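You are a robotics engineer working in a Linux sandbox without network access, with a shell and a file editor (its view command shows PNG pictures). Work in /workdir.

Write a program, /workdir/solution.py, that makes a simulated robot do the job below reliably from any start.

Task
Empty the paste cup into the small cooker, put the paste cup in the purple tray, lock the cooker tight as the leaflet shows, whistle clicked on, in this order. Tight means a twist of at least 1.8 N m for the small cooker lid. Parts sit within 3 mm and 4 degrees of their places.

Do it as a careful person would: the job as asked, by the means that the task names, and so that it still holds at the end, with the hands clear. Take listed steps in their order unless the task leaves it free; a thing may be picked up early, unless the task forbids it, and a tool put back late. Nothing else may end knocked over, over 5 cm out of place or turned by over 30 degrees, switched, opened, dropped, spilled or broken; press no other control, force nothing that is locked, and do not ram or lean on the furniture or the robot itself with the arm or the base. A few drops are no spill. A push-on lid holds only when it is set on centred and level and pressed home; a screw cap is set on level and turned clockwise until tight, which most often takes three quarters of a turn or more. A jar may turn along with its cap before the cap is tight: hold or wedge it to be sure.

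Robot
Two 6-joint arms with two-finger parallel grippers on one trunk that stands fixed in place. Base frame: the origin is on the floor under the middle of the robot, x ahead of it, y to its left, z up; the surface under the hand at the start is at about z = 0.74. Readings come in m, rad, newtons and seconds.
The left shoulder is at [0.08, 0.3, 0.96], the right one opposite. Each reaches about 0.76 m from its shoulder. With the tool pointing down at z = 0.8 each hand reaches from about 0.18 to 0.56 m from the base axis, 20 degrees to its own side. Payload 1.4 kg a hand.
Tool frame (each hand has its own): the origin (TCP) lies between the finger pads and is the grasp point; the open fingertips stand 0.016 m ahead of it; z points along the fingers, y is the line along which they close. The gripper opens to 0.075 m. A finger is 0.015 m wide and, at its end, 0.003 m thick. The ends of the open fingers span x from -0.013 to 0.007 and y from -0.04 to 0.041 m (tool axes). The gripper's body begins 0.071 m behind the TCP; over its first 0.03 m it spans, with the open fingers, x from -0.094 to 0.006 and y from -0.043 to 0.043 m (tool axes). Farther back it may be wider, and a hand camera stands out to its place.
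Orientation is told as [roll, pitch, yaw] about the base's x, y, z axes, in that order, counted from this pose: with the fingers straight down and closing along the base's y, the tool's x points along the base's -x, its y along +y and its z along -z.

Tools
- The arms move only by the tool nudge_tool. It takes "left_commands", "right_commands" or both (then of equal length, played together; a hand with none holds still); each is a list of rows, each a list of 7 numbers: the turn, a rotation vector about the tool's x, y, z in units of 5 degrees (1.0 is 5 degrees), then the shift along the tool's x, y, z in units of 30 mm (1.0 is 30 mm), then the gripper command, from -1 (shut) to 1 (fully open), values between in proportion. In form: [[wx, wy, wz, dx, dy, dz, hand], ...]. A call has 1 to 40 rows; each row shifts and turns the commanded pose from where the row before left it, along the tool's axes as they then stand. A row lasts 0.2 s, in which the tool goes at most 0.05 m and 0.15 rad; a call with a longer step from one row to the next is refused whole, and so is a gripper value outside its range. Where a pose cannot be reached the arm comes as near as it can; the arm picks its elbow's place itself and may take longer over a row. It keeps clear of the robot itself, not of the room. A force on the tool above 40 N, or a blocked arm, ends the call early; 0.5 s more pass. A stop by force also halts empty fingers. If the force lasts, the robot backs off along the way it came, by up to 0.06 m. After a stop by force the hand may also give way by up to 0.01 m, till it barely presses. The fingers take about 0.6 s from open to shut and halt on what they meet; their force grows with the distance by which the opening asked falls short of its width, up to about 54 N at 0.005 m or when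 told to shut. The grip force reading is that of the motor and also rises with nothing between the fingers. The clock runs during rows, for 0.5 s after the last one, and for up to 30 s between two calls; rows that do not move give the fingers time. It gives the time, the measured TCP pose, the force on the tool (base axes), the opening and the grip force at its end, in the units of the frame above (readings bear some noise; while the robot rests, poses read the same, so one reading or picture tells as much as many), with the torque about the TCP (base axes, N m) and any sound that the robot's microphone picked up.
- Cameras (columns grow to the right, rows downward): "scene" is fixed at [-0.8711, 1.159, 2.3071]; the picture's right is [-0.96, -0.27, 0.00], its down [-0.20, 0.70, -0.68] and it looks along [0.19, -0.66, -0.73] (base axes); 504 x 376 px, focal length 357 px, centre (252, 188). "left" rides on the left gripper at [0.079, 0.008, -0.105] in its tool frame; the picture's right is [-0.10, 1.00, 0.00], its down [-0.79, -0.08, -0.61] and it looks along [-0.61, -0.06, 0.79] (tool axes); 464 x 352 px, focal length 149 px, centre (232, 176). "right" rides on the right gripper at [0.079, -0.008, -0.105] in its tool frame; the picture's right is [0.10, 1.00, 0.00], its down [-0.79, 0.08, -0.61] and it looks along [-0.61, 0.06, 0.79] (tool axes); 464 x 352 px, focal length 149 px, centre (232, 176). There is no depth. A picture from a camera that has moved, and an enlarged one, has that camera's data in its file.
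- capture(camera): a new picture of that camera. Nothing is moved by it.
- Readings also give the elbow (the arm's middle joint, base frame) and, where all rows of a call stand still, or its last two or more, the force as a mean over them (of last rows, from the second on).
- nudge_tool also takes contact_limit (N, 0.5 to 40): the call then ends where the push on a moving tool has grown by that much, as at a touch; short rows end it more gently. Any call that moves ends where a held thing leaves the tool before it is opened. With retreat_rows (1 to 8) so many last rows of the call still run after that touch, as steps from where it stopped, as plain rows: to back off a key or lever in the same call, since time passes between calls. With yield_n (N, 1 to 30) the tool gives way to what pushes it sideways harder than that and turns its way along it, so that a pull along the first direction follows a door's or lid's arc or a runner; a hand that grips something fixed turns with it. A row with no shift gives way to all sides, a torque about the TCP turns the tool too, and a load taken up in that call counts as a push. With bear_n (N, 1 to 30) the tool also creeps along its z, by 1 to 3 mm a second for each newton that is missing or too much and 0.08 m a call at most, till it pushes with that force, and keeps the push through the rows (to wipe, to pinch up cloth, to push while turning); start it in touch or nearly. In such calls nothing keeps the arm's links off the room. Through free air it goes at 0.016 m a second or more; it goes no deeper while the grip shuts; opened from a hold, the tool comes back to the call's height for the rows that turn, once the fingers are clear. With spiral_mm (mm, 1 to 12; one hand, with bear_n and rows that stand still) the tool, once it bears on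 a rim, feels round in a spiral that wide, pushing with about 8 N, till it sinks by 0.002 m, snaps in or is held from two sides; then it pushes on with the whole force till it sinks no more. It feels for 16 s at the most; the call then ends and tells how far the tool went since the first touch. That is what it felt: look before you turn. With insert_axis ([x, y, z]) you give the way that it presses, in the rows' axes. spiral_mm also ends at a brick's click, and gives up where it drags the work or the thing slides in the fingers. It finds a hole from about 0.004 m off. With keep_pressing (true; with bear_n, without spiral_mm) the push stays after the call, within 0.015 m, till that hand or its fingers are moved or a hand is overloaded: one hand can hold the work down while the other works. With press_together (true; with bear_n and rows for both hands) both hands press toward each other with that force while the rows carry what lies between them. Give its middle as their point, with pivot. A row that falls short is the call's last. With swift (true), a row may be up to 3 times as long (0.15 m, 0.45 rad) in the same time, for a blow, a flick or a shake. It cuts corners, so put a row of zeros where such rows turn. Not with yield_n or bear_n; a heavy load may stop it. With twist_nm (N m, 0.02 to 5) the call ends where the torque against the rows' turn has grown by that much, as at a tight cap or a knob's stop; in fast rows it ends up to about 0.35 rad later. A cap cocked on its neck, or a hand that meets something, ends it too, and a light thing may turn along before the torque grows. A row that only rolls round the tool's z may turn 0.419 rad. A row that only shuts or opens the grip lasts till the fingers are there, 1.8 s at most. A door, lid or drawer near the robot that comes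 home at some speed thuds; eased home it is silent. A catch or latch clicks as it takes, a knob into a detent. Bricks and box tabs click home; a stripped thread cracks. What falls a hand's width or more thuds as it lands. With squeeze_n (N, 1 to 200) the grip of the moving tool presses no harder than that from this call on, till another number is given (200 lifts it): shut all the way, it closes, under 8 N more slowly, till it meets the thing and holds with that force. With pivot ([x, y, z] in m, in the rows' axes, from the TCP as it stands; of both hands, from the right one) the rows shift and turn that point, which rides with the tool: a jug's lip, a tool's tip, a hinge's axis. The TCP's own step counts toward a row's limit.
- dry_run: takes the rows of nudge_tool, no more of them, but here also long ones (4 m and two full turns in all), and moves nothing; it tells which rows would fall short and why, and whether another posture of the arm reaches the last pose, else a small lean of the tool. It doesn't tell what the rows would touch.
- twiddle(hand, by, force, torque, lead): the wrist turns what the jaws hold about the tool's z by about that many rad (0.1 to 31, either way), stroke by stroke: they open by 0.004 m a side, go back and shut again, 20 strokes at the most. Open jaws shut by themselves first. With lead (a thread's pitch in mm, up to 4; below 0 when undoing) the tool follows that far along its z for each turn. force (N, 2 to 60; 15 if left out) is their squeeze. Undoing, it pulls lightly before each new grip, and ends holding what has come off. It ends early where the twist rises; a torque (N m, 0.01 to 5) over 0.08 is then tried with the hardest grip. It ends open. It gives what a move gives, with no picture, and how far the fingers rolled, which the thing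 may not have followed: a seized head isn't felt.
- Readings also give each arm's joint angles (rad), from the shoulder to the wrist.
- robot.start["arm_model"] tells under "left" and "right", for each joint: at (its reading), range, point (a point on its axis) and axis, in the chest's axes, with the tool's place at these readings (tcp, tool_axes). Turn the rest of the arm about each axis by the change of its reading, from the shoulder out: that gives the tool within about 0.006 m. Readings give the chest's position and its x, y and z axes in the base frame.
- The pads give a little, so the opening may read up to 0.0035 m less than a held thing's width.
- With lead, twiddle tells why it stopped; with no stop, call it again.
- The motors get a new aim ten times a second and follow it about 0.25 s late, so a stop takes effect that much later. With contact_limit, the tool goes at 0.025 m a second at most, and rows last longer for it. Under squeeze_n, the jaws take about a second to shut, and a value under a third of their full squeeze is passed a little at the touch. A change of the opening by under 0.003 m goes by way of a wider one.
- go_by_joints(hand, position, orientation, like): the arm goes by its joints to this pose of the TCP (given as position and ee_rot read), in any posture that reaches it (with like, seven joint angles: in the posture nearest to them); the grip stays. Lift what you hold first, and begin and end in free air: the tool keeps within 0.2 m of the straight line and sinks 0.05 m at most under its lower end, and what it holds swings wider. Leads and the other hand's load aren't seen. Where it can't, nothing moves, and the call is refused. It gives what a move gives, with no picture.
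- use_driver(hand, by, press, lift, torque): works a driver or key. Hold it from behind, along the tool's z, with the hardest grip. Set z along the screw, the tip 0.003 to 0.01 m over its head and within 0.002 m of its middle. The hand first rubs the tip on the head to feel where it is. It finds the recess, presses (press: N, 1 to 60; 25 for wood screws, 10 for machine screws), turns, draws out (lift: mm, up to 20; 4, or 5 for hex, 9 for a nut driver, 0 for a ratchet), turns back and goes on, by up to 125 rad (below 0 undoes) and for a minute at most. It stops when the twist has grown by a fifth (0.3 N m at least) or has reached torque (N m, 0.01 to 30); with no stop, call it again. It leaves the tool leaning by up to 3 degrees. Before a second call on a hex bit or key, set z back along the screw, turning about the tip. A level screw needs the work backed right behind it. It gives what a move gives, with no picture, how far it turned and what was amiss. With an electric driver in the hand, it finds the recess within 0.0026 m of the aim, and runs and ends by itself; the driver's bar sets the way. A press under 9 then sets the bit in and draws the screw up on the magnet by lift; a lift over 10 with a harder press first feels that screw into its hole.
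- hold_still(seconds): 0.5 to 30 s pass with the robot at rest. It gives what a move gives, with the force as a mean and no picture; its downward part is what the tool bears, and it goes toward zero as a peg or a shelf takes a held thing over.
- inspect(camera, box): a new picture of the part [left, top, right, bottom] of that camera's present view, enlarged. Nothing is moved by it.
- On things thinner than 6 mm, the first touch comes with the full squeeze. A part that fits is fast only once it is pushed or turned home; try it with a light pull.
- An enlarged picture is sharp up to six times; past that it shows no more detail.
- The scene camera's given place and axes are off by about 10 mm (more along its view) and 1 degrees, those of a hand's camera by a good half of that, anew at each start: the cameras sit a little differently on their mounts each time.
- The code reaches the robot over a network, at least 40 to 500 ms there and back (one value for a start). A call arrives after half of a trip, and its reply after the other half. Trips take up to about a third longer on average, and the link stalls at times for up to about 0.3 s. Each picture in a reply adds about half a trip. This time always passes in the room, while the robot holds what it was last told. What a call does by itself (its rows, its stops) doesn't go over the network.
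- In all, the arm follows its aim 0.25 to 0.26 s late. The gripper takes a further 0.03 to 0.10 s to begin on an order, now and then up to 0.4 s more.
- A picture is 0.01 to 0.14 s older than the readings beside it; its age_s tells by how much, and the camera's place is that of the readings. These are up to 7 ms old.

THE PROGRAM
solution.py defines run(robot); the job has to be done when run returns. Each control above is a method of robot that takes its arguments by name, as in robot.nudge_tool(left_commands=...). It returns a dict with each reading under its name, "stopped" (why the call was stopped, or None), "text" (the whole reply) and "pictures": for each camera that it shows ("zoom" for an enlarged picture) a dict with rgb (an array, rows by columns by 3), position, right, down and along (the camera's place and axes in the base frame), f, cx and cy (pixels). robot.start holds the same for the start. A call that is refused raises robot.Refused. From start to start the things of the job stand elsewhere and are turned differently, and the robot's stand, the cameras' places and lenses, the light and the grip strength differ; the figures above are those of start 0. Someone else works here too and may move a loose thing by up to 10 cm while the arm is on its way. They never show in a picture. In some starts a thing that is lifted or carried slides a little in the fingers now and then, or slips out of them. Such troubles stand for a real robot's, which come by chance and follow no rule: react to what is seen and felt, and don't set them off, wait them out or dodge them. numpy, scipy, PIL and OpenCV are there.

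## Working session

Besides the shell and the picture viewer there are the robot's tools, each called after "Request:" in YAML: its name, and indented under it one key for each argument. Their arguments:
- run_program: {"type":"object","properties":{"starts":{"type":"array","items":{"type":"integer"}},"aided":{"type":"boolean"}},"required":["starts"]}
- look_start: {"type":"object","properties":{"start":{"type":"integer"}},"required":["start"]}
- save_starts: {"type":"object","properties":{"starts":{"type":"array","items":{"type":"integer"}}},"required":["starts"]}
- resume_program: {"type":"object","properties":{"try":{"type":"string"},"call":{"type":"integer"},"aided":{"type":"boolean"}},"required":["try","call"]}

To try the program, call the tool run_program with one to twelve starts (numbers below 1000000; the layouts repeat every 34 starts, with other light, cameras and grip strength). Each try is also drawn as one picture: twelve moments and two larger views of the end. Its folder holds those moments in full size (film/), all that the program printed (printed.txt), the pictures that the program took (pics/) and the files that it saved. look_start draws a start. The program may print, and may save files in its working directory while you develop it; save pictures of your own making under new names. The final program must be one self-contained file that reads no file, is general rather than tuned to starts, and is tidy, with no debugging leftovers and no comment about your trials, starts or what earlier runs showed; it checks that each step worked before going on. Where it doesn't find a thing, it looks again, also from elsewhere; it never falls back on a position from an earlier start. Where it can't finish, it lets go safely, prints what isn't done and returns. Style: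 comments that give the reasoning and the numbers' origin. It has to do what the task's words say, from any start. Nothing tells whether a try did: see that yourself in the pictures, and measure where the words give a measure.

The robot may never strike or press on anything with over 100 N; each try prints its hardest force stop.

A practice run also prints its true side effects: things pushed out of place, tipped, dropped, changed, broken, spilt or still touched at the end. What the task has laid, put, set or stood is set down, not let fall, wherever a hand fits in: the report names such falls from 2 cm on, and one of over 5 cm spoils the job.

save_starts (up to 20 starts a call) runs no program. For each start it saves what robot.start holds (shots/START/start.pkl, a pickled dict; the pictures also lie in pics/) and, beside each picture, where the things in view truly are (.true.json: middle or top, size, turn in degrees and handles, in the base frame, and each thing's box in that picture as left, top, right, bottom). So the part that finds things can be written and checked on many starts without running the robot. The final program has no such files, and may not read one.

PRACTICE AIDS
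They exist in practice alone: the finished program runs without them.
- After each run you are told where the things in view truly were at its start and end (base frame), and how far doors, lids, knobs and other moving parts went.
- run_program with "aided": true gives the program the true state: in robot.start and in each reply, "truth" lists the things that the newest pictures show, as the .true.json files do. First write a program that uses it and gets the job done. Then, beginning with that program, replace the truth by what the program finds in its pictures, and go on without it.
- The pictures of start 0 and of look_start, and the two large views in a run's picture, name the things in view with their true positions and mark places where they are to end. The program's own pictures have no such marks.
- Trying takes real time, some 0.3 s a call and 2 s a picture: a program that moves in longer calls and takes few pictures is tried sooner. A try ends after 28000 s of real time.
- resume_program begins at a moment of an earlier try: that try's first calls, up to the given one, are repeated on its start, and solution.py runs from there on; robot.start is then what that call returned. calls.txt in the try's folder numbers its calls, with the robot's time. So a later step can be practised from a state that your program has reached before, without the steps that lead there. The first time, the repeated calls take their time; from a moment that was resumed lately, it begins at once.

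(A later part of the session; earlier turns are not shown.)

```bash
cd /workdir && cat src/30_things.py
```

```text
# -------------------------------------------------------------------- things
# Each thing has its frame at the middle of its foot, with x along its handle. Sizes are the parts' own,
# measured on them.

GREY, PURPLE, YELLOW, STEEL, RED, DARK, WHITE, GLOSS, ANY = range(9)  # colour features; ANY expects nothing


def ring(radius, z, count):
    angle = (np.arange(count) + 0.5) * 2 * np.pi / count
    return vectors(radius * np.cos(angle), radius * np.sin(angle), z)


class Drum:
    """An upright cylinder, or a ring if it has a hole."""

    def __init__(self, radius, low, high, hole=-1.0):
        self.radius, self.low, self.high, self.hole = radius, low, high, hole

    def sideways(self, x, y):
        out = np.hypot(x, y)
        return np.maximum(out - self.radius, self.hole - out)

    def distance(self, points):
        side = self.sideways(points[..., 0], points[..., 1])
        level = np.maximum(points[..., 2] - self.high, self.low - points[..., 2])
        return np.hypot(np.maximum(side, 0), np.maximum(level, 0)) + np.minimum(np.maximum(side, level), 0)

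    def skin(self):
        count = int(self.radius / 0.003) + 6
        return np.vstack([ring(self.radius, z, count) for z in (self.low, self.high)])


class Block(Drum):
    """A box, given by its spans along x and y."""

    def __init__(self, xs, ys, low, high):
        self.xs, self.ys, self.low, self.high = xs, ys, low, high

    def sideways(self, x, y):
        x, y = np.maximum(self.xs[0] - x, x - self.xs[1]), np.maximum(self.ys[0] - y, y - self.ys[1])
        return np.hypot(np.maximum(x, 0), np.maximum(y, 0)) + np.minimum(np.maximum(x, y), 0)

    def skin(self):
        return np.array(list(itertools.product(np.linspace(*self.xs, 6), self.ys, (self.low, self.high))))


# An outline is a function of the eye's place in the thing's frame. It gives one row for each edge point:
# the point, the outward normal, the tangent, the feature found inside, and how far inside to test it.

def edge_rows(points, normals, tangents, feature, inset):
    points, normals, tangents = np.broadcast_arrays(points, normals, tangents)
    return np.hstack([points, normals, tangents, np.tile([feature, inset], (len(points), 1))])


def wall(points, normals, high, feature, inset):
    """An upright wall's outline is its foot where it faces the eye, and its top where it faces away."""
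    def outline(eye):
        facing = ((eye - points) * normals).sum(1) > 0
        seen = np.c_[points[:, :2], np.where(facing == (eye[2] > points[:, 2]), points[:, 2], high)]
        return edge_rows(seen, normals, np.cross([0, 0, 1], normals), feature, inset)
    return outline


def arc(radius, z, feature, inset, count=40):
    """The foot of a round wall, on the side that faces the eye."""
    def outline(eye):
        angle = np.arctan2(eye[1], eye[0]) + np.linspace(-0.9, 0.9, count) * np.arccos(min(radius / length(eye[:2]), 1))
        normals = vectors(np.cos(angle), np.sin(angle), 0)
        rows = edge_rows(radius * normals + [0, 0, z], normals, np.cross([0, 0, 1], normals), feature, inset)
        return rows if length(eye[:2]) > 0.4 * abs(eye[2] - z) + radius else rows[:0]  # hidden from above
    return outline


def circle(radius, low, high, feature, inset, count=60, hole=False):
    return wall(ring(radius, low, count), ring(-1.0 if hole else 1.0, 0, count), high, feature, inset)


def border(corners, feature, inset, spacing=0.008):
    """A wall through corners (x, y, low, high) that run anticlockwise, and its mirror image about x."""
    corners, points, normals = np.array(corners), [], []
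    for a, b in zip(corners, corners[1:]):
        count = int(length((b - a)[:2]) / spacing) + 1
        points += [a + (b - a) * (i + 0.5) / count for i in range(count)]
        normals += [np.array([b[1] - a[1], a[0] - b[0], 0]) / length((b - a)[:2])] * count
    points, normals = np.vstack([points, np.multiply(points, [1, -1, 1, 1])]), np.array(normals)
    return wall(points[:, :3], np.vstack([normals, normals * [1, -1, 1]]), points[:, 3], feature, inset)


def flanks(radius, low, high):
    """The two lines at which a round wall turns away from the eye."""
    def outline(eye):
        half = np.arccos(min(radius / length(eye[:2]), 1))
        angle = np.arctan2(eye[1], eye[0]) + np.repeat([-half, half], 5)
        normals, z = vectors(np.cos(angle), np.sin(angle), 0), np.tile(np.linspace(low, high, 5), 2)
        rows = edge_rows(radius * normals + vectors(0, 0, z), normals, [0, 0, 1], ANY, 0.004)
        return rows if length(eye[:2]) > 0.6 * abs(eye[2] - high) + radius else rows[:0]  # too short from above
    return outline


def silhouette(profile, feature, inset, count):
    """The outline of a convex turned shape from any side; its profile is given as corners (radius, z)."""
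    corners = np.vstack([ring(radius, z, 48) for radius, z in profile])

    def outline(eye):
        rays, sight = corners - eye, corners.mean(0) - eye
        flat = rays @ null_space(sight[None]) / (rays @ sight)[:, None]
        hull = cv2.convexHull(flat.astype(np.float32), returnPoints=False)[:, 0]
        hull = np.r_[hull, hull[0]]
        way = np.r_[0, np.cumsum(length(np.diff(flat[hull], axis=0)))]
        at = np.interp((np.arange(count) + 0.5) / count * way[-1], way, np.arange(len(hull)))
        first, second = corners[hull[at.astype(int)]], corners[hull[at.astype(int) + 1]]
        points = first + (at % 1)[:, None] * (second - first)
        return edge_rows(points, points - corners.mean(0), unit(second - first), feature, inset)
    return outline


class Thing:
    """A part with its shape for planning (`solids`), for finding (`spots`) and for measuring (`edges`).

    `spots` are (feature, points, weight) that do not depend on how it is turned. `pose` is relative to
    `parent`: an arm's tool, another thing, or None for the base frame.
    """

    def __init__(self, name, solids, spots, edges, turns=False, weight=0.0, centre=(0, 0, 0)):
        self.name, self.solids, self.spots, self.edges, self.turns = name, solids, spots, edges, turns
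        self.weight, self.centre = weight, np.array([centre], float)
        self.pose, self.parent, self.hidden = None, None, False
        self.skin = np.vstack([solid.skin() for solid in solids]) if solids else None
        self.size = length(self.skin).max() if solids else 0.0

    def world(self):
        if self.parent is None:
            return self.pose
        return (self.parent.tool() if isinstance(self.parent, Arm) else self.parent.world()) @ self.pose

    def holder(self):
        return self.parent if isinstance(self.parent, Arm) else None

    def outline(self, eye):
        """All edge rows, with their normals turned square to the line of sight."""
        rows = np.vstack([edge(eye) for edge in self.edges])
        square = unit(np.cross(rows[:, 6:9], rows[:, :3] - eye))
        rows[:, 3:6] = square * np.sign((square * rows[:, 3:6]).sum(1))[:, None]
        return rows

    def distance(self, points):
        return np.min([solid.distance(points) for solid in self.solids], axis=0)


TRAY_FLOOR = 0.004
TRAY_HALF = np.array([0.11, 0.155])
GASKET_REST = 0.014  # the gasket waits on four posts in the tray
GASKET_RADIUS = 0.0765  # of the middle of its section
POT_TOP = 0.108
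GASKET_SEAT = 0.105  # the ledge inside the pot's rim
LID_SEAT = 0.098  # the skirt of a seated lid reaches 10 mm below the pot's rim
PIN_TOP = 0.0485  # of the vent pin above the lid's foot; the whistle clicks on 11 mm lower
HANDLE_END = 0.2138


def handle(low, high):
    """Solids and outline of the long handle, which the pot and the lid have alike."""
    corners = [(HANDLE_END, 0), (HANDLE_END, 0.0085), (0.2072, 0.0139), (0.14, 0.0124), (0.115, 0.0177), (0.09, 0.0184)]
    return ([Block((0.071, 0.125), (-0.0185, 0.0185), low, high), Block((0.12, HANDLE_END), (-0.014, 0.014), low, high)],
            border([(x, y, low, high) for x, y in corners], GLOSS, 0.005))


def make_things():
    # Upright steel walls mirror the table, so only their upper faces look grey.
    blocks, edge = handle(0.0737, 0.0888)
    pot = Thing(
        "pot",
        [Drum(0.076, 0, 0.1), Drum(0.0845, 0.101, 0.108), Block((-0.104, -0.075), (-0.023, 0.023), 0.077, 0.086), *blocks],
        [(GREY, ring(0.079, 0.107, 24), 1), (GREY, ring(0.06, 0.107, 12), -0.4), (GREY, ring(0.098, 0.107, 16), -0.6)],
        [circle(0.0842, 0.1075, 0.108, GREY, 0.004), circle(0.0738, 0.1028, 0.1056, GREY, 0.004, 48, hole=True), edge,
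         flanks(0.0759, 0.015, 0.07), arc(0.0752, 0.0078, ANY, 0.004, 12),
         border([(-0.088, 0.023, 0.0783, 0.085), (-0.104, 0.023, 0.0783, 0.085), (-0.104, 0, 0.0783, 0.085)], GREY, 0.005)],
        turns=True)
    blocks, edge = handle(0.017, 0.0316)
    lid = Thing(
        "lid",
        [Drum(0.089, 0, 0.016), Drum(0.05, 0.01, 0.025), Drum(0.004, 0.02, 0.05),
         Block((0.1, 0.195), (-0.0107, 0.0107), 0, 0.017), *blocks],
        [(GREY, ring(0.035, 0.025, 8), 0.5), (GREY, ring(0.064, 0.02, 20), 0.5), (GREY, ring(0.105, 0.006, 24), -1)],
        [circle(0.0866, 0.0131, 0.0167, GREY, 0.005, 72), arc(0.0882, 0, ANY, 0.004, 24), edge,
         border([(0.19, 0.0107, 0.001, 0.017), (0.11, 0.0107, 0.001, 0.017)], GLOSS, 0.005)],
        turns=True, weight=3.2, centre=(0.03, 0, 0.02))
    gasket = Thing(
        "gasket", [Drum(0.0805, 0, 0.006, hole=0.0725)],
        [(DARK, ring(GASKET_RADIUS, 0.003, 24), 1), (DARK, ring(0.063, 0.003, 12), -0.5),
         (DARK, ring(0.09, 0.003, 12), -0.5)],
        [circle(0.0805, 0.0005, 0.0041, DARK, 0.004), circle(0.0721, 0.0005, 0.0041, DARK, 0.004, hole=True)], weight=0.2)
    cup = Thing(
        "cup", [Drum(0.028, 0, 0.072)],
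        [(YELLOW, ring(0.018, 0.072, 12), 1), (YELLOW, ring(0.038, 0.072, 12), -1)],
        [circle(0.0274, 0.0715, 0.0715, STEEL, 0.004, 36),
         silhouette([(0.0232, 0), (0.0247, 0.002), (0.0276, 0.0715)], STEEL, 0.004, 28)],
        weight=1.0, centre=(0, 0, 0.03))
    whistle = Thing(
        "whistle", [Drum(0.014, 0, 0.018), Drum(0.011, 0.018, 0.031)],
        [(RED, ring(0.006, 0.029, 6), 1), (RED, ring(0.024, 0.025, 10), -1)],
        [silhouette([(0.0111, 0.0192), (0.0111, 0.029), (0.0092, 0.0306), (0.003, 0.031)], RED, 0.004, 36),
         silhouette([(0.012, 0), (0.014, 0.003), (0.014, 0.015), (0.0111, 0.0192)], ANY, 0.004, 24)],
        weight=0.6, centre=(0, 0, 0.012))
    sides = [[(0.1092, 0), (0.1092, 0.14)], [(0.095, 0.1542), (-0.095, 0.1542)], [(-0.1092, 0.14), (-0.1092, 0)]]
    tray = Thing(
        "tray",
        [Block((x - 0.004, x + 0.004), (-0.155, 0.155), 0, 0.014) for x in (-0.106, 0.106)]
        + [Block((-0.11, 0.11), (y - 0.004, y + 0.004), 0, 0.014) for y in (-0.151, 0.151)],
        [(PURPLE, ring(r, 0, int(110 * r) + 3), 2.5 * r * (1 - (r / 0.18)**2)) for r in np.arange(0.015, 0.21, 0.02)],
        [border([(x, y, 0.009, 0.009) for x, y in side], PURPLE, 0.006, 0.012) for side in sides], turns=True)
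    # The leaflet faces the robot and leans back from its foot. It is only ever an obstacle.
    across = np.linspace(-0.2, 0.2, 15)
    leaflet = Thing(
        "leaflet", [Block((x, 0.2), (-0.26, 0.26), 0, top) for x, top in ((0, 0.09), (0.03, 0.18), (0.06, 0.27))],
        [(WHITE, vectors(0.42 * z, across, z), 0.3) for z in (0.01, 0.05, 0.09, 0.13)]
        + [(WHITE, vectors(-0.012, across, 0), -0.8), (WHITE, vectors(0.004, [-0.23, 0.23], 0.008), -0.3)], [])
    return tray, pot, lid, cup, gasket, whistle, leaflet


# A finger's section at some heights along the tool's z: its thickness at the camera's side (x = 5.6 mm)
# and the x of its far edge, in mm.
FINGER_Z = np.array([-62, -41, -33, -25, -17, -9, -1, 7, 13.4, 15.5])
FINGER_THICKNESS = np.array([22, 20.3, 17, 13.6, 10.1, 7.1, 5.8, 4.3, 3.1, 1.5])
FINGER_FAR = np.array([-85, -55, -47.3, -40.8, -34.3, -28.1, -21.5, -13.4, -6.9, -4.4])


def finger_edges(width, side, z):
    """Points on a finger's outer near edge, inner near edge and far edge."""
    inner = width * 500 - 0.12
    return [vectors(x, side * y, z) / 1000 for x, y in (
        (5.6, inner + np.interp(z, FINGER_Z, FINGER_THICKNESS)), (5.6, inner),
        (np.interp(z, FINGER_Z, FINGER_FAR), inner + 0.041 * (15 - z)))]


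def make_fingers(arm):
    """The fingers as a thing of known place, by which the camera's mount is calibrated."""
    def outline(_):
        rows = []
        for side in (-1, 1):
            near = finger_edges(arm.width, side, np.linspace(-38, 12.5, 30))[0]
            far = finger_edges(arm.width, side, np.linspace(-23, 12, 22))[2]
            tip = vectors(0.0051, side * (arm.width / 2 + np.array([0.0006, 0.0009, 0.0012])), 0.016)
            for points, normal in ((near, [0, side, 0]), (far, [0, -side, 0]), (tip, [0, 0, 1])):
                rows.append(edge_rows(points, normal, np.gradient(points, axis=0) * 1000, DARK, 0.0015))
        return np.vstack(rows)
    fingers = Thing("fingers", [], [], [outline])
    fingers.pose, fingers.parent = np.eye(4), arm
    return fingers


def balls(points, radius):
    return np.concatenate([points, np.broadcast_to(radius, points.shape[:-1])[..., None]], -1)


def hand_parts(width):
    """The hand as convex groups of balls (x, y, z, radius) in tool axes; the fingers come first."""
    parts = []
    for side in (-1, 1):
        outer, inner, far = finger_edges(width, side, FINGER_Z)
        parts.append(balls(np.vstack([outer, inner, far, (outer + far)[:5] / 2]), 0.0005))
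    body = itertools.product(np.linspace(-0.08, -0.008, 4), np.linspace(-0.04, 0.04, 4), [-0.085])
    return parts + [balls(np.array(list(body)), 0.017), balls(vectors(-0.044, 0, [-0.115, -0.14, -0.166]), 0.034),
                    np.array([[0.086, 0, -0.113, 0.02], [0.055, 0, -0.125, 0.01], [0.025, 0, -0.125, 0.01]])]


def link_parts(joints):
    """Upper arm, forearm and wrist link as rows of balls in the base frame."""
    parts = []
    for first, count, radius in ((1, 5, 0.04), (2, 7, 0.035), (3, 2, 0.038)):
        a, b = joints[..., first:first + 1, :], joints[..., first + 1:first + 2, :]
        parts.append(balls(a + (b - a) * np.linspace(0, 1, count)[:, None], radius))
    return parts


def arm_parts(arm, q, width):
    tool, joints = arm.chain(q)
    return [balls(place(tool, part[:, :3]), part[:, 3]) for part in hand_parts(width)] + link_parts(joints)
```

```bash
cd /workdir && cat src/40_vision.py
```

```text
# -------------------------------------------------------------------- vision

class Picture:
    """A hand camera's picture, its colour features, and the parts of it that the arms cover."""

    def __init__(self, data, arm, arms):
        self.arm, self.focal, self.centre = arm, data["f"], np.array([data["cx"], data["cy"]])
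        rgb = data["rgb"].astype(np.float32)
        self.size = np.array(rgb.shape[1::-1])
        self.colour = cv2.GaussianBlur(rgb / 255, (0, 0), 0.7)
        # Log ratios of the channels do not change with brightness; the added 12 calms the noise in the dark.
        # Wood has red/blue near e^0.8 and red/green near e^0.45; a colour cast moves these by about 0.1.
        red, green, blue = np.moveaxis(np.log(cv2.GaussianBlur(rgb, (0, 0), 0.8) + 12), -1, 0)
        greenish, bright = green - (red + blue) / 2, np.maximum(np.maximum(red, green), blue)
        grey = np.clip((0.5 - np.hypot(red - blue, 1.7 * greenish)) / 0.35, 0, 1)
        yellow = (greenish - 0.1) / 0.2
        self.features = np.clip(np.dstack([
            grey, (blue - green - 0.08) / 0.25, yellow, np.maximum(grey, yellow), (red - green - 0.6) / 0.3,
            (5.3 - bright) / 1.3, grey * (bright - 4.5) / 0.5, np.maximum(grey, (4.6 - bright) / 0.6), 0 * grey]), 0, 1)
        self.free = np.ones(rgb.shape[:2], np.uint8)
        for each in arms:
            for part in arm_parts(each, each.q, each.width)[:4 if each is arm else None]:
                self.cover(part, 0.002 if each is arm else 0.008)

    def cover(self, part, margin):
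        corners = np.array(list(itertools.product((-0.75, 0.75), repeat=3)))
        points = (part[:, None, :3] + (part[:, None, 3:] + margin) * corners).reshape(-1, 3)
        pixels, depth = self.project(invert(self.arm.camera()), points)
        if (depth > 0.02).sum() > 2:
            cv2.fillConvexPoly(self.free, cv2.convexHull(pixels[depth > 0.02].astype(np.int32)), 0)

    def project(self, view, points):
        """Pixels and depths of points; `view` is their frame as seen from the camera."""
        points = place(view, points)
        depth = points[..., 2]
        return self.centre + self.focal * points[..., :2] / np.maximum(depth, 0.005)[..., None], depth

    def index(self, pixels):
        column, row = np.moveaxis(np.clip(pixels, 0, self.size - 1).astype(int), -1, 0)
        return row, column

    def shows(self, pixels, masked=True):
        inside = ((pixels > 2) & (pixels < self.size - 2)).all(-1)
        return inside & (self.free[self.index(pixels)] > 0) if masked else inside

    def feature(self, pixels, which):
        return self.features[(*self.index(pixels), np.asarray(which, int))]

    def spot_score(self, view, spots):
        """How well the colours fit a thing at each of many places; zero where too little of it shows."""
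        score, enough = 0, True
        for which, points, weight in spots:
            pixels, _ = self.project(view, points)
            shown = self.shows(pixels)
            score = score + weight * (self.feature(pixels, which) * shown).sum(-1) / np.maximum(shown.sum(-1), 1)
            enough = enough & (shown.mean(-1) > 0.55)
        return score * enough

    def contrast(self, view, rows, wide=1.0):
        """How much more of its feature lies inside each edge point than outside it."""
        step = rows[:, 3:6] * rows[:, 10:] * wide
        inner, outer = (self.project(view, rows[:, :3] + way * step)[0] for way in (-1, 1))
        change = length(self.colour[self.index(inner)] - self.colour[self.index(outer)])
        return self.feature(inner, rows[:, 9]) - self.feature(outer, rows[:, 9]) + np.minimum(change, 0.25)

    def find_edges(self, view, rows, reach):
        """The best edge within `reach` pixels of each outline point: its pixel, normal and whether it is clear."""
        pixels, _ = self.project(view, rows[:, :3])
        outward, along = (self.project(view, rows[:, :3] + 1e-4 * rows[:, k:k + 3])[0] - pixels for k in (3, 6))
        normal = along[:, ::-1] * [1, -1] / (length(along)[:, None] + 1e-12)
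        normal *= np.sign((normal * outward).sum(1))[:, None]
        way = np.arange(-reach - 2, reach + 2.01, 0.5)
        line = pixels[:, None] + way[:, None] * normal[:, None]
        colour = cv2.remap(self.colour, (line - 0.5).astype(np.float32), None, cv2.INTER_LINEAR,
                           borderMode=cv2.BORDER_REPLICATE)
        slope = length(colour[:, 2:] - colour[:, :-2])
        before, here, after = slope[:, 2:-4], slope[:, 3:-3], slope[:, 4:-2]
        feature = self.feature(line, rows[:, 9:10])
        likely = np.clip(0.3 + 2 * (feature[:, :-8] - feature[:, 8:]), 0.1, 1)
        strength = np.sqrt(here) * likely * (here >= before) * (here >= after) * (here > 0.025)
        best = np.argmax(strength * np.exp(-0.7 * (way[4:-4] / reach)**2), axis=1)
        before, here, after, strength = (v[np.arange(len(rows)), best] for v in (before, here, after, strength))
        offset = way[4:-4][best] + 0.25 * (before - after) / np.minimum(before - 2 * here + after, -1e-9)
        return pixels + offset[:, None] * normal, normal, strength > 0.02


def adjoint(pose):
    """Turns a small move in the pose's own axes into spin and velocity at the base origin."""
    axes = pose[:3, :3]
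    return np.hstack([screws(axes.T, origin(pose)), np.vstack([0 * axes, axes])])


def spread(tilt, yaw, sideways, height):
    """A pose's standard deviations, from degrees and mm."""
    return np.array([tilt * DEG, tilt * DEG, yaw * DEG, sideways / 1000, sideways / 1000, height / 1000])


def slip(swing, slide, firm=0.3):
    """Standard deviations in tool axes for a held thing, which mostly swings (degrees) and slides (mm) on the pads."""
    return np.r_[np.array([firm, 1, firm]) * swing * DEG, np.array([1, firm / 2, 1]) * slide / 1000]


DRIFT = 0.15 * DEG


class World:
    """What is known of the things and of the arms' errors: one Kalman filter.

    The motors' readings are off by degrees, but the things have known sizes and stand on a level table.
    So each picture tells both where a thing is and how the camera, and with it the hand, truly stands.
    """

    def __init__(self, motors):
        self.robot, self.arms = motors.robot, motors.arms
        self.things = make_things()
        self.tray, self.pot, self.lid, self.cup, self.gasket, self.whistle, self.leaflet = self.things
        keys = [*self.things, *itertools.product(self.arms, ("joints", "foot", "mount"))]
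        self.slot = {key: slice(6 * i, 6 * i + 6) for i, key in enumerate(keys)}
        self.cov = np.zeros((6 * len(keys), 6 * len(keys)))
        self.random = np.random.default_rng(0)
        self.lenses = motors.robot.start["pictures"]
        self.area = None  # corners of a part of the table that is known to be there
        for arm in self.arms:
            # The stated errors: 2 to 6 degrees for the hand, mostly from the wrist; about 5 mm and 0.5 degrees
            # for its camera. Yet the fingertips start only some millimetres off, so the errors cancel there.
            both = np.r_[self.slot[arm, "joints"], self.slot[arm, "foot"]]
            alone = np.r_[np.array([0.4, 1.0, 0.7, 3.2, 1.5, 3.0]) * DEG, spread(0.8, 0, 15, 8) + 1e-6]
            tip = (adjoint(invert(arm.tool())) @ self.motion(arm))[3:, both]
            self.cov[np.ix_(both, both)] = np.linalg.inv(np.diag(alone**-2) + tip.T @ tip / 0.0035**2)
            self.loosen((arm, "mount"), spread(0.4, 0.4, 3.5, 6))

    def held(self, arm):
        return next((thing for thing in self.things if thing.parent is arm), None)

    def loosen(self, key, deviation):
        """Add to the uncertainty of a part of the state."""
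        root = np.diag(deviation)
        if isinstance(key, Thing):
            root = adjoint(invert(key.pose)) @ root if key.holder() else root
            root[2] *= key.turns  # a round thing's spin neither shows nor matters
        self.cov[self.slot[key], self.slot[key]] += root @ root.T

    def put(self, thing, pose, deviation, parent=None):
        """Start a thing's estimate anew at a pose in the base frame."""
        thing.parent, thing.pose = parent, np.eye(4)
        thing.pose = invert(thing.world()) @ pose
        self.cov[self.slot[thing]] = self.cov[:, self.slot[thing]] = 0
        self.loosen(thing, deviation)

    def motion(self, body):
        """How an arm's tool or a thing moves with each number of the state."""
        motion = np.zeros((6, len(self.cov)))
        if isinstance(body, Arm):
            motion[:, self.slot[body, "joints"]] = body.screws()
            motion[:, self.slot[body, "foot"]] = adjoint(body.foot)
        elif body is not None:
            motion = self.motion(body.parent)
            if body in self.slot:
                motion[:, self.slot[body]] = adjoint(body.world())
        return motion

    def view_motion(self, arm, thing):
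        """How a thing moves before a camera with each number of the state, in the thing's own axes."""
        camera = self.motion(arm)
        camera[:, self.slot[arm, "mount"]] = adjoint(arm.camera())
        return adjoint(invert(thing.world())) @ (self.motion(thing) - camera)

    def view_cov(self, arm, thing):
        motion = self.view_motion(arm, thing)
        return motion @ self.cov @ motion.T

    def state(self):
        return [(arm.offset, arm.foot, arm.mount) for arm in self.arms], [thing.pose for thing in self.things]

    def set_state(self, state, change=None):
        change = np.zeros(len(self.cov)) if change is None else change
        for arm, (offset, foot, mount) in zip(self.arms, state[0]):
            offset = offset + change[self.slot[arm, "joints"]]
            arm.q, arm.offset = arm.q + offset - arm.offset, offset
            arm.foot = foot @ small_move(change[self.slot[arm, "foot"]])
            arm.mount = mount @ small_move(change[self.slot[arm, "mount"]])
        for thing, pose in zip(self.things, state[1]):
            thing.pose = None if pose is None else pose @ small_move(change[self.slot[thing]])

    def visible(self, picture, thing, pose):
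        """The outline rows of a thing at a pose that nothing hides, and their share of all rows."""
        eye = origin(picture.arm.camera())
        rows = thing.outline(place(invert(pose), eye[None])[0])
        pixels, depth = picture.project(invert(picture.arm.camera()) @ pose, rows[:, :3])
        shown = picture.shows(pixels, masked=bool(thing.solids)) & (depth > 0.02)
        points = place(pose, rows[:, :3])
        towards = (eye - points) / length(eye - points)[:, None]
        rays = points[:, None] + towards[:, None] * np.r_[0.006:0.06:0.004, 0.06:0.2:0.008][:, None]
        front = ((eye - rays) * towards[:, None]).sum(-1) > 0
        for other in self.things if thing.solids else ():
            if other.pose is not None and other not in (self.tray, self.leaflet):
                gap = other.distance(place(invert(pose if other is thing else other.world()), rays))
                shown &= ~(front & (gap < (-0.002 if other is thing else 0.001))).any(1)
        return rows[shown], shown.mean()

    def match(self, picture, thing, pose, cov):
        """Search near a pose for the one whose outline fits the colours best. Gives it and its score."""
        rows, share = self.visible(picture, thing, pose)
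        if share < 0.2:
            return pose, 0.0
        view, rows = invert(picture.arm.camera()) @ pose, rows[::1 + len(rows) // 100]
        values, axes = np.linalg.eigh(cov)
        scale = axes * np.sqrt(np.maximum(values, 0))
        # Cross-entropy search in units of the expected error, which also costs a little score.
        mean, root = np.zeros(6), 1.3 * np.eye(6)
        for count in (900, 500, 300, 200, 200):
            tries = mean + self.random.normal(size=(count, 6)) @ root.T
            scores = picture.contrast(view @ small_move(tries @ scale.T), rows).mean(1)
            best = tries[np.argsort(0.004 * length(tries)**2 - scores)[:count // 15]]
            mean, root = best.mean(0), 1.15 * np.linalg.cholesky(np.cov(best.T) + 1e-6 * np.eye(6))
        return pose @ small_move(scale @ best[0]), picture.contrast(view @ small_move(scale @ best[0]), rows).mean()

    def fit(self, picture, thing, pose, least=(0.42, 0.08)):
        """Update the filter from a thing's edges, first sought around `pose`.

        Gives the share of the outline that fits; or zero, and changes nothing, if that share, or its
        product with the contrast, is below the `least`.
        """
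        arm, state, change = picture.arm, self.state(), np.zeros(len(self.cov))
        rows, _ = self.visible(picture, thing, pose)
        view = invert(arm.camera()) @ pose
        if len(rows) < 14:
            return 0.0
        blur = max(1.0, 0.0007 * picture.focal / np.median(picture.project(view, rows[:, :3])[1]))
        for reach in np.array([3, 3, 2, 2, 1.5, 1.5]) * blur:
            pixels, normal, clear = picture.find_edges(view, rows, reach)

            def misses(seen):
                return ((pixels - picture.project(seen, rows[:, :3])[0]) * normal).sum(-1)

            # Edges are good to 0.3 px and shapes to 0.3 mm. Neighbouring points err alike, so a thing
            # counts as 30 points at most, and all of its edges may lie a little too far out together.
            noise = np.hypot(0.3, 0.0003 * picture.focal / picture.project(view, rows[:, :3])[1])
            weight = clear / (1 + (misses(view) / (0.4 * reach))**2) / noise**2 * min(1, 30 / len(rows))
            weights = np.diag(weight) - np.outer(weight, weight) / (weight.sum() + 1 / noise.mean()**2)
            for _ in range(2):
                view = invert(arm.camera()) @ thing.world()
                slopes = (misses(view) - misses(view @ small_move(1e-6 * np.eye(6)))).T / 1e-6
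                slopes = slopes @ self.view_motion(arm, thing)
                gain = np.linalg.solve(np.eye(len(change)) + self.cov @ slopes.T @ weights @ slopes, self.cov)
                change = gain @ slopes.T @ weights @ (misses(view) + slopes @ change)
                self.set_state(state, change)
            view = invert(arm.camera()) @ thing.world()
        # Body and handle must each fit, else a thing that was turned would pass for unchanged.
        support, contrast = clear & (abs(misses(view)) < blur), picture.contrast(view, rows)
        far = (length(rows[:, :2]) > 0.095) & thing.turns
        fits = all(support[part].mean() > least[0] and support[part].mean() * contrast[part].mean() > least[1]
                   for part in (far, ~far) if part.sum() > 10)
        surprise = change @ np.linalg.pinv(self.cov, hermitian=True, rcond=1e-12) @ change
        self.note = [(round(support[part].mean(), 2), round(contrast[part].mean(), 2)) for part in (~far, far) if part.sum() > 10], round(surprise)
        if not fits or surprise > 40:  # six free numbers should give about 6
            self.set_state(state)
            return 0.0
        self.cov = (gain + gain.T) / 2
        return support.mean()

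    def shoot(self, arm, box=None):
        reply = self.robot.capture(camera=arm.name) if box is None else self.robot.inspect(camera=arm.name, box=box)
        for each in self.arms:
            # The errors change somewhat with the posture, and a joint that has moved may lie elsewhere in its play.
            drift = DRIFT * np.sqrt(min(each.travel.max(), 1.5))
            self.loosen((each, "joints"), np.hypot(drift, 0.7 * np.minimum(each.travel, PLAY)))
            each.travel = np.zeros(6)
        return Picture(next(iter(reply["pictures"].values())), arm, self.arms)

    def calibrate(self, arm):
        """Measure the camera's mount from the outline of the open fingers."""
        picture, fingers = self.shoot(arm, [116, 120, 348, 296]), make_fingers(arm)
        pose, _ = self.match(picture, fingers, fingers.world(), self.view_cov(arm, fingers))
        return self.fit(picture, fingers, pose)

    def frame(self, arm, things):
        """The part of a camera's view that holds some things, enlarged four times at the most."""
        lens = self.lenses[arm.name]
        points = np.vstack([place(invert(arm.camera()) @ thing.world(), thing.skin) for thing in things])
        pixels = [lens["cx"], lens["cy"]] + lens["f"] * points[:, :2] / np.maximum(points[:, 2:], 0.03)
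        size = np.array(lens["rgb"].shape[1::-1])
        low, high = np.clip([pixels.min(0) - 14, pixels.max(0) + 14], 0, size)
        half = size * np.clip(((high - low) / size).max(), 0.25, 1) / 2
        middle = np.clip((low + high) / 2, half, size - half)
        return [int(corner) for corner in (*(middle - half), *(middle + half))]

    def track(self, picture, thing, slacks):
        """Measure a thing close to where it is believed to be, allowing it each of some ever larger shifts.

        A larger shift is believed only if the outline then fits clearly better.
        """
        state, cov = self.state(), self.cov
        best = 0.0, state, cov
        for rank, slack in enumerate(slacks):
            if best[0] < 0.95 - 0.08 * rank:
                self.cov = cov.copy()
                self.loosen(thing, slack)
                pose, score = self.match(picture, thing, thing.world(), self.view_cov(picture.arm, thing))
                merit = score > 0.11 and self.fit(picture, thing, pose) - 0.08 * rank
                if merit > best[0]:
                    best = merit, self.state(), self.cov
                self.set_state(state)
        self.set_state(best[1])
        self.cov = best[2]
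        return best[0] > 0

    def floor(self, pose):
        """The height of the table or of the tray's floor under a pose."""
        inside = self.tray.pose is not None and (abs(origin(invert(self.tray.world()) @ pose)[:2]) < TRAY_HALF).all()
        return TABLE + TRAY_FLOOR * inside

    def candidates(self, picture, thing):
        """The few places at which the colours fit a thing best; close to its last place, if it has one."""
        camera, xs, ys = picture.arm.camera(), np.arange(0.15, 0.85, 0.006), np.arange(-0.8, 0.75, 0.006)
        poses, eye = shift(xs[:, None], ys, TABLE + GASKET_REST * (thing is self.gasket)), origin(camera)
        # Seen more than about 50 degrees off the vertical, things are too flat to tell apart.
        near = length(origin(poses) - eye) < (1.6 if thing.edges else 2.2) * (eye[2] - TABLE)
        if thing.pose is not None:
            near &= length(origin(poses) - origin(thing.world())) < 0.25
        scores = np.zeros(near.shape, np.float32)
        scores[near] = picture.spot_score(invert(camera) @ poses[near], thing.spots)
        peaks = np.argwhere((scores == cv2.dilate(scores, np.ones((11, 11)))) & (scores > 0.2))
        found = []
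        for i, j in sorted(peaks, key=lambda peak: -scores[tuple(peak)])[:8]:
            # The leaflet's drawings can look like the things, so what is seen against it does not count.
            top = origin(poses[i, j]) + [0, 0, 0 if thing.turns else thing.skin[:, 2].max()]
            sight = eye + (top - eye) * np.linspace(0.5, (eye[2] - TABLE) / (eye[2] - top[2]), 30)[:, None]
            if self.leaflet.pose is None or self.leaflet.distance(place(invert(self.leaflet.pose), sight)).min() > 0.002:
                found.append((scores[i, j], poses[i, j]))
        return [pose for score, pose in found[:3] if score > found[0][0] - 0.25]

    def detect(self, picture, thing):
        """Search the whole picture for a thing and start its estimate anew. Most of it has to show."""
        before, camera = (thing.pose, thing.parent, self.cov.copy()), picture.arm.camera()
        # All else stands level on its floor, but the gasket may be on its posts, off them, or askew.
        rest = spread(1.5, 0, 0, 6) if thing is self.gasket else spread(0.2, 0, 0, 0.3)
        found = []
        for pose in self.candidates(picture, thing):
            if thing in (self.cup, self.whistle):
                pose = shift(*origin(pose)[:2], self.floor(pose))
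            if thing.turns:
                turned = pose @ turn(2, np.arange(0, 360, 4) * DEG)
                outlines = [thing.outline(origin(eye)) for eye in invert(turned) @ camera]
                pose = turned[np.argmax([
                    picture.contrast(view, rows, 1.5) @ picture.shows(picture.project(view, rows[:, :3])[0])
                    for view, rows in zip(invert(camera) @ turned, outlines)])]
            self.put(thing, pose, np.zeros(6))
            if not thing.edges:
                return True
            cov = self.view_cov(picture.arm, thing)
            cov[3:5], cov[:, 3:5] = 0, 0  # the search has already taken up the camera's sideways error
            found.append((*self.match(picture, thing, pose, cov + np.diag((rest + spread(0, 4, 12 if thing is self.tray else 7, 0))**2)), pose[2, 3]))
        pose, score, height = max(found, key=lambda each: each[1], default=(None, 0, 0))
        if score > (0.8 if thing is self.tray else 0.4):
            self.put(thing, upright(*origin(pose)[:2], height, heading(pose)), rest + spread(0, 10, 50, 0))
            rows, share = self.visible(picture, thing, pose)
            whole = share > 0.55 and (not thing.turns or (rows[:, 0] > 0.095).sum() > 14)
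            # The best of a whole picture fits by chance to some degree, so a new find must fit well.
            if whole and self.fit(picture, thing, pose, (0.62, 0.22)):
                return True
        thing.pose, thing.parent, self.cov = before
        return False

    def find(self, picture, thing):
        """Measure a thing if it is as it was or has shifted a little; else, if it should show, search for it."""
        if thing.pose is None:
            return self.detect(picture, thing)
        if thing.holder():
            return self.track(picture, thing, [slip(0.7, 0.3), slip(4, 3), slip(12, 9)])
        share = self.visible(picture, thing, thing.world())[1]
        slacks = [spread(0, 0.3, 0.4, 0), spread(0.5, 4, 5, 0.5)][:int(share > 0.2) + int(share > 0.45)]
        return self.track(picture, thing, slacks) or share > 0.45 and self.detect(picture, thing)
```

```bash
cd /workdir && cat src/50_plan.py
```

```text
# ------------------------------------------------------------------ planning

ROOM = 0.010  # least clearance at the work, about twice the calibrated error of the hand
TRANSIT = 0.025  # least clearance on the way, where the soft arm strays more
SHY = 0.04  # more between the arms, since the robot's own guard halts them up to 6 cm apart
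SLACK = 3.5 * DEG  # kept from the joints' limits, for friction lag and later corrections
RISE = np.array([0, 0.025, 0.06])  # every grasp and every place is entered from above, through these heights
ALL_ROUND = np.arange(0, 360, 10) * DEG
SHELF = [Block((-0.3, 0.15), (-0.38, 0.38), 0, 0.93), Drum(0.06, 0, 2)]  # the robot's own shelf and mast

PUSH_POINT = np.array([-0.006, 0, 0.015])  # the shut fingertips' corner that meets a handle's side
PUSH_HEIGHT = {1: 0.078, -1: LID_SEAT + 0.022}  # on the pot's handle, and on the lid's
TWIST = 2.6  # N m; the 1.8 that are asked, and a margin for the joints' friction in the reading
LOCK_TURN = 36.5 * DEG  # from setting the lid on to its stop, where the handles are in line


class Hold:
    """How a thing is held.

    `tools` are tool poses in its frame, each with a merit. The jaws come with `opening` and stop at
    `width`. `allowed` is the error that the grasp bears, in mm: along the hand, along the jaws, and upward.
    """

    def __init__(self, tools, merit, opening, width, allowed, yaws=ALL_ROUND):
        self.tools = turn(2, yaws) @ tools[:, None]  # a round thing may be held from any side
        self.merit, self.opening, self.width = np.asarray(merit, float), opening, width
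        self.allowed, self.yaws = allowed, yaws


class Goal:
    """Poses at which a thing may be set down, each with a merit, relative to the thing that is to bear it.

    A close fit has an `entry`: the height above the seat at which the thing must be centred.
    """

    def __init__(self, support, poses, merit=0.0, entry=None):
        self.support, self.poses, self.merit, self.entry = support, poses, merit + np.zeros(len(poses)), entry

    def frame(self):
        return np.eye(4) if self.support is None else self.support.world()


def make_holds(world):
    """The hand leans outward, since that adds reach and brings the work into its camera's view."""
    cup, rim, lid, knob = (np.array(tilts) for tilts in (
        (25, 35, 45, 55), (38, 38, 26, 26, 46, 46), (20, 32, 8, -6, 20, 32, 8, 41), (40, 28, 48)))
    # The gasket is pinched across its section, the fingertips' lower corner level with its underside.
    corner = 0.016 * np.cos(rim * DEG) + 0.006 * np.sin(rim * DEG)
    sides, backward = np.array([1, -1] * 3), np.repeat([0, 1], 4)
    return {
        world.cup: Hold(hand(0, 0, 0.047, 0, cup * DEG), [0, 0, 0, 0], OPEN, 0.0535, (2, 3, 4)),
        world.gasket: Hold(hand(GASKET_RADIUS, -0.004 * sides, corner, sides * np.pi / 2, rim * DEG),
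                           -abs(rim - 38) / 50, 0.03, 0.0068, (5, 2, 1.2)),
        # The lid is heavy, so it is held where the handle joins it.
        world.lid: Hold(hand(0.105, 0, 0.031 + 0.002 * (lid > 40), np.pi * (1 - backward), lid * DEG),
                        -abs(lid - 20) / 80 - 0.15 * backward, 0.07, 0.0386, (3, 2, 2), yaws=np.zeros(1)),
        world.whistle: Hold(hand(0, 0, 0.02, 0, knob * DEG), -abs(knob - 40) / 50, 0.055, 0.0268, (1.2, 2.5, 2.5))}


def gap(solid, frame, parts):
    """The least distance from a solid or thing at a frame to each group of balls."""
    return (solid.distance(place(invert(frame), parts[..., :3])) - parts[..., 3]).min(-1)


def gap_between(parts, others):
    apart = cdist(parts.reshape(-1, 4)[:, :3], others[:, :3]) - others[:, 3]
    return (apart.min(1).reshape(parts.shape[:-1]) - parts[..., 3]).min(-1)


class Planner:
    """Chooses among sampled poses by reach and by clearance from all that is known to be there."""

    def __init__(self, world):
        self.world, self.arms, self.holds = world, world.arms, make_holds(world)

    def other(self, arm):
        return self.arms[arm is self.arms[0]]

    def bulk(self, arm, q):
        """An arm and what it holds, as balls."""
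        parts, thing = arm_parts(arm, q, arm.width), self.world.held(arm)
        if thing:
            parts.append(balls(place(arm.tool(q) @ thing.pose, thing.skin), 0.004))
        return np.concatenate(parts, -2)

    def clearance(self, arm, q, width, carried=None, grip=None, touch=(), others=None):
        """The room around an arm in each posture. Fingers and a carried thing may meet the things in `touch`."""
        parts = arm_parts(arm, q, width)
        if grip is not None:
            parts.insert(0, balls(place(arm.tool(q) @ grip, carried.skin), 0.0))
        fine, coarse = np.concatenate(parts[:-6], -2), np.concatenate(parts[-6:], -2)
        whole = np.concatenate(parts[:-3], -2)
        # Fingers go where they are sent more exactly than the wrist does, so they need less room.
        room = np.minimum(fine[..., 2].min(-1) + 0.022, (coarse[..., 2] - coarse[..., 3]).min(-1) - TRAY_FLOOR) - TABLE
        room = np.min([room, *(gap(solid, np.eye(4), whole) for solid in SHELF),
                       gap(Drum(0.07, 0, 1.1), shift(*arm.base[:2]), whole)], axis=0)
        for thing in self.world.things:
            if thing.pose is not None and thing is not carried and thing.holder() is None:
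                room = np.minimum(room, gap(thing, thing.world(), coarse))
                if thing not in touch and (thing.parent or thing) not in touch:
                    room = np.minimum(room, gap(thing, thing.world(), fine) + 0.005)
        if others is not None:
            room = np.minimum(room, gap_between(np.concatenate(parts, -2), others) - SHY)
        return room

    def rate(self, arm, tools, width, carried=None, grip=None, touch=(), others=None, need=ROOM):
        """Scores from 0 to 2 for moves, whose poses run along the first axis; minus infinity if impossible."""
        q = arm.solve(tools)
        slack, score = arm.slack(q).min(0), np.full(q.shape[1:-1], -np.inf)
        good = slack > SLACK
        if good.any():
            grip = None if grip is None else np.broadcast_to(grip, tools.shape)[:, good]
            room = self.clearance(arm, q[:, good], width, carried, grip, touch, others).min(0)
            score[good] = np.where(room > need, np.minimum(room / 0.022, 1), -np.inf)
            score[good] += np.minimum(slack[good] / (15 * DEG), 1) - 0.15 * abs(q[0, good, 4])
        return score

    def access(self, arm, thing, goal, tools=None):
        """For each of a goal's poses and each kind of hold: the best score, and its tool pose in the thing's frame."""
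        hold = self.holds[thing]
        tools = hold.tools if tools is None else tools
        moves = shift(z=RISE[:, None, None, None]) @ goal.frame() @ goal.poses[:, None, None] @ tools
        score = self.rate(arm, moves, hold.opening, thing, invert(tools), touch=(goal.support,))
        return score.max(-1) + goal.merit[:, None], tools[np.arange(len(tools)), score.argmax(-1)]

    def grasps(self, arm, thing):
        """For each kind of hold: the best score for a thing where it is, and that tool pose in its frame."""
        hold = self.holds[thing]
        moves = shift(z=RISE[:, None, None]) @ thing.world() @ hold.tools
        score = self.rate(arm, moves, hold.opening, thing, touch=(thing.parent,))
        return score.max(-1), hold.tools[np.arange(len(score)), score.argmax(-1)]

    def transfer(self, thing, goal, pour=False):
        """The best arm and hold to take a thing to a goal: (score, arm, tool pose in the thing's frame)."""
        hold, options = self.holds[thing], []
        for arm in self.arms:
            score, tools = self.grasps(arm, thing)
            for kind in np.flatnonzero(np.isfinite(score)):
                end = self.access(arm, thing, goal, hold.tools[kind][None])[0].max(initial=-np.inf)
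                if pour:  # a cup that cannot go straight on to the tray will be set down for the other arm
                    end = self.pour(arm, invert(tools[kind]))[0] + max(0.5 * end, -0.3)
                options.append((score[kind] + hold.merit[kind] + end, arm, tools[kind]))
        return max(options, key=lambda option: option[0], default=(-np.inf, None, None))

    def room_at(self, thing, poses):
        """How far a thing would stand from all others at each of some poses; the tray does not count."""
        skins = balls(place(poses, thing.skin), 0.0)
        return np.min([gap(each, each.world(), skins) for each in self.world.things
                       if each not in (thing, self.world.tray) and each.pose is not None and not each.holder()], axis=0)

    def free_places(self, thing):
        """Places on the table with room for a thing, the nearer the better."""
        world, count = self.world, 300 if thing.turns else 40
        x, y, yaw = world.random.uniform([*world.area[0], 0], [*world.area[1], 2 * np.pi], (10 * count, 3)).T
        spots = upright(x, y, TABLE, yaw)
        # A place is beside the tray, or for a small thing well inside it.
        outside = (abs(place(invert(world.tray.world()) @ spots, thing.skin)[..., :2]) - TRAY_HALF).max(-1)
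        inside = (outside.max(1) < -0.03) & (thing is world.whistle)
        spots[inside, 2, 3] += TRAY_FLOOR
        spots = spots[(inside | (outside.min(1) > 0.015)) & (self.room_at(thing, spots) > 0.02)][:count]
        return Goal(None, spots, -length(origin(spots) - origin(thing.world())))

    def stopover(self, thing, goal):
        """Free places to set a thing down for a new grasp, from which some hold leads on to the goal."""
        places = self.free_places(thing)
        merit = np.full(len(places.poses), -np.inf)
        for arm in self.arms:
            onward = self.access(arm, thing, goal)[0].max(0, initial=-np.inf) + self.holds[thing].merit
            good = np.isfinite(onward)
            if good.any():
                here = self.access(arm, thing, places, self.holds[thing].tools[good])[0]
                merit = np.maximum(merit, (here + onward[good]).max(1))
        return Goal(None, places.poses[np.isfinite(merit)], merit[np.isfinite(merit)])

    def tray_places(self):
        """Places for the cup, the better the more room they leave at the things that are handled later."""
        world, (x, y) = self.world, TRAY_HALF - 0.047
        poses = shift(np.linspace(-x, x, 4)[:, None], np.linspace(-y, y, 7), TRAY_FLOOR).reshape(-1, 4, 4)
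        spots = world.tray.world() @ poses
        room = self.room_at(world.cup, spots)
        good = (room > 0.012) & (length((origin(spots) - origin(world.gasket.world()))[:, :2]) > GASKET_RADIUS)
        return Goal(world.tray, poses[good], 10 * np.minimum(room[good], 0.06) - 0.6)

    def pour(self, arm, grip):
        """The best way to tip the held cup over the pot: (score, the cup's poses in the pot's frame)."""
        pot, cup = self.world.pot, self.world.cup
        angle = np.arange(0, 141, 10)[:, None, None] * DEG
        # The lip stays 1 cm short of the pot's axis, as the paste leaves it with some speed.
        tipped = turn(2, ALL_ROUND[:, None]) @ shift(-0.01) @ turn(1, angle) @ shift(-0.028, 0, -0.072) @ turn(2, ALL_ROUND)
        above = pot.world() @ shift(z=0.165) @ tipped @ invert(grip)
        tipped = tipped[:, arm.slack(arm.solve(above[[0, 5, 11]])).min(0) > -5 * DEG]
        if tipped.shape[1] == 0:
            return -np.inf, None
        # It is as low as it can be with cup and hand 15 mm above the plane of the rim.
        body = np.vstack([*hand_parts(self.holds[cup].width), balls(place(grip, cup.skin), 0.0)])
        height = POT_TOP + 0.015 - (place(tipped @ invert(grip), body[:, :3])[..., 2] - body[:, 3]).min(-1)
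        tipped = shift(z=height) @ tipped
        q = arm.solve(pot.world() @ tipped @ invert(grip))
        slack = np.minimum.accumulate(arm.slack(q))
        smooth = abs(np.diff(q, axis=0, prepend=q[:1])).max(-1) < 35 * DEG
        room = self.clearance(arm, q, self.holds[cup].width, cup, grip)
        count = np.logical_and.accumulate((slack > 2.5 * DEG) & smooth & (room > ROOM)).sum(0)
        # The paste runs from 55 degrees on and is out by 110; more tilt clears the last of it.
        score = np.where(count > 11, 0.3 * (count - 12) + np.minimum(slack[11] / (10 * DEG), 1), -np.inf)
        score -= 12 * (height[6:12].max(0) - 0.16)
        best = np.argmax(score)
        return score[best], tipped[:count[best], best]

    def push_poses(self, pot, way, angles, radius, skew, tilt):
        """Tool poses that push, the pot's handle anticlockwise (way 1) or the lid's clockwise (way -1)."""
        tip = turn(2, angles) @ shift(radius, -way * 0.014, PUSH_HEIGHT[way]) @ turn(2, -angles)
        return pot @ tip @ hand(0, 0, 0, way * np.pi / 2 + skew, tilt) @ shift(*-PUSH_POINT)

    def pushers(self, pot):
        """Two arms that can push the handles together, as (arm, way, radius, skew, tilt) each; or None."""
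        # With less than 55 degrees of tilt, the wide root of the fingers would meet the other handle.
        skew, tilt = (v.ravel() * DEG for v in np.meshgrid(np.arange(-40, 41, 10), (58, 64)))
        best = -np.inf, None
        for (holder, pusher), radius in itertools.product((self.arms, self.arms[::-1]), (0.195, 0.175, 0.155)):
            ranked = []
            for arm, way, angles in ((holder, 1, [-9, -9, 3]), (pusher, -1, [38, 38, -5])):
                poses = self.push_poses(pot, way, np.array(angles)[:, None] * DEG, radius, skew, tilt)
                poses[0] = shift(z=0.04) @ poses[0]
                score = self.rate(arm, poses, 0.0, touch=(self.world.pot, self.world.lid)) - abs(skew) - abs(tilt - 58 * DEG)
                force = way * pot[:3, 1] * 1.3 * TWIST / radius
                ranked.append([(score[i], (arm, way, radius, skew[i], tilt[i]), q) for i, q in enumerate(arm.solve(poses[2]))
                               if np.isfinite(score[i]) and arm.slack(q + arm.deflection(q, force, PUSH_POINT)) > 0])
            for a, b in itertools.product(*ranked):
                score = a[0] + b[0] + 20 * (radius - 0.195)
                if score > best[0] and gap_between(np.vstack(arm_parts(holder, a[2], 0.0)[2:]),
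                                                   np.vstack(arm_parts(pusher, b[2], 0.0))) > 0.008:
                    best = score, [a[1], b[1]]
        return best[1]

    def aside(self, arm):
        """A posture high on the arm's own side, with anything that it holds upright."""
        thing = self.world.held(arm)
        if thing is None:
            return arm.solve(hand(0.3, 0.48 * arm.side, 1.08, 35 * DEG * arm.side, 20 * DEG))
        x, z, yaw = (v.ravel() for v in np.meshgrid((0.32, 0.4, 0.48), (0.86, 0.92, 0.98), ALL_ROUND))
        tools = upright(x, 0.52 * arm.side, z, yaw) @ invert(thing.pose)
        score = self.rate(arm, tools[None], arm.width, thing, thing.pose, need=TRANSIT)
        return arm.solve(tools[np.argmax(score + z)])

    def line(self, arm, goal):
        """Joint angles for a straight move of the tool."""
        step = difference(arm.tool(), goal)
        parts = np.linspace(0, 1, int(max(length(step[3:]) / 0.004, length(step[:3]) / 0.03)) + 2)[1:]
        path = arm.solve(arm.tool() @ small_move(parts[:, None] * step))
        if arm.slack(path[-1]) < -0.5 * DEG or abs(np.diff([arm.q, *path], axis=0)).max() > 15 * DEG:
            raise Trouble("a straight move is out of reach")
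        return path

    def route(self, arm, goal, detours=True):
        """A free joint path to a posture: direct if possible, else by one or two points higher up; or None."""
        carried = self.world.held(arm)
        grip, others = carried and carried.pose, self.bulk(self.other(arm), self.other(arm).q)

        def room(q):
            return self.clearance(arm, q, max(arm.width, arm.opening), carried, grip, others=others)

        def leg(a, b):
            path = np.linspace(a, b, int(abs(b - a) @ [25, 25, 20, 10, 10, 4]) + 2)
            if carried is self.world.cup:  # it has to stay upright
                poses = arm.tool(path) @ grip
                path = arm.solve(upright(*origin(poses).T, heading(poses)) @ invert(grip))
                if arm.slack(path).min() < DEG or abs(np.diff(path, axis=0)).max() > 25 * DEG:
                    return None
            # Near its ends a path needs no more room than they have themselves.
            away = [length(origin(arm.tool(path)) - origin(arm.tool(end))) for end in (arm.q, goal)]
            need = np.minimum(TRANSIT, np.minimum(*(own - 0.002 + 0.15 * far for own, far in zip(ends, away))))
            return path if (room(path) > need).all() else None

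        ends = room(np.array([arm.q, goal]))
        if ends[1] < 0.3 * ROOM or arm.slack(goal) < 0:
            return None
        direct = leg(arm.q, goal)
        if direct is not None or not detours:
            return direct
        for scatter in (0.2, 0.5):
            share = self.world.random.uniform(-0.1, 1.1, (400, 1))
            points = arm.q + share * (goal - arm.q) + self.world.random.normal(size=(400, 6)) * scatter - [0, 0.25, 0, 0, 0, 0]
            points = points[arm.slack(points) > SLACK]
            points = points[room(points) > TRANSIT + 0.01]
            legs = [[], []]
            for point in sorted(points, key=lambda point: length(point - arm.q) + length(goal - point))[:50]:
                there, onward = leg(arm.q, point), leg(point, goal)
                if there is not None and onward is not None:
                    return np.vstack([there, onward])
                for found, path in zip(legs, (there, onward)):
                    found += [] if path is None else [path]
            for there, onward in itertools.product(legs[0][:6], legs[1][:6]):
                between = leg(there[-1], onward[0])
                if between is not None:
                    return np.vstack([there, between, onward])
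        return None

    def viewpoints(self, arm, points, distance, slant, others=None):
        """A few unlike postures from which a camera sees some points, best first, clear of the balls `others`.

        `distance` and `slant` (from the vertical) are those that the line of sight should have.
        """
        middle = (points.min(0) + points.max(0)) / 2
        bearing = np.arctan2(*(middle - arm.base)[1::-1])
        yaw, tilt, far, aside = (v.ravel() for v in np.meshgrid(
            bearing + np.arange(-100, 101, 20) * DEG, np.arange(-5, 56, 10) * DEG, (0.8, 1, 1.25, 1.55), (-0.5, 0, 0.5)))
        # The part of the picture that the fingers leave free is centred 8 degrees off the tool's z.
        sight = vectors(-0.14, aside, 1)
        sight *= (far * distance / length(sight))[:, None]
        tools = hand(*middle, yaw, tilt) @ shift(*-(origin(arm.mount) + sight).T)
        score = self.rate(arm, tools[None], arm.width, others=others, need=TRANSIT)
        good = np.isfinite(score)
        if not good.any():
            return []
        eyes, seen = origin(tools[good] @ arm.mount)[:, None], place(invert(tools[good] @ arm.mount), points)
        shown = (abs(seen[..., 0]) < 1.3 * seen[..., 2]) & (abs(seen[..., 1] / seen[..., 2] + 0.62) < 0.5)
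        rays = points - eyes
        for *centre, radius in () if others is None else others[others[:, 3] > 0.005]:
            along = np.clip(((centre - eyes) * rays).sum(-1) / length(rays)**2, 0, 1)
            shown &= length(eyes + along[..., None] * rays - centre) > radius + 0.008
        steep = np.arccos((eyes[:, 0, 2] - middle[2]) / (far[good] * distance))
        score = (0.2 * score - abs(np.log(far)) - 0.3 * abs(aside))[good] + 4 * shown.mean(1) - 5 * (steep - slant)**2
        postures, order = [], np.argsort(-score)
        for q in arm.solve(tools[good][order[score[order] > score.max() - 0.8]]):
            if all(length(q - better) > 0.4 for better in postures):
                postures.append(q)
        return postures[:8]
```

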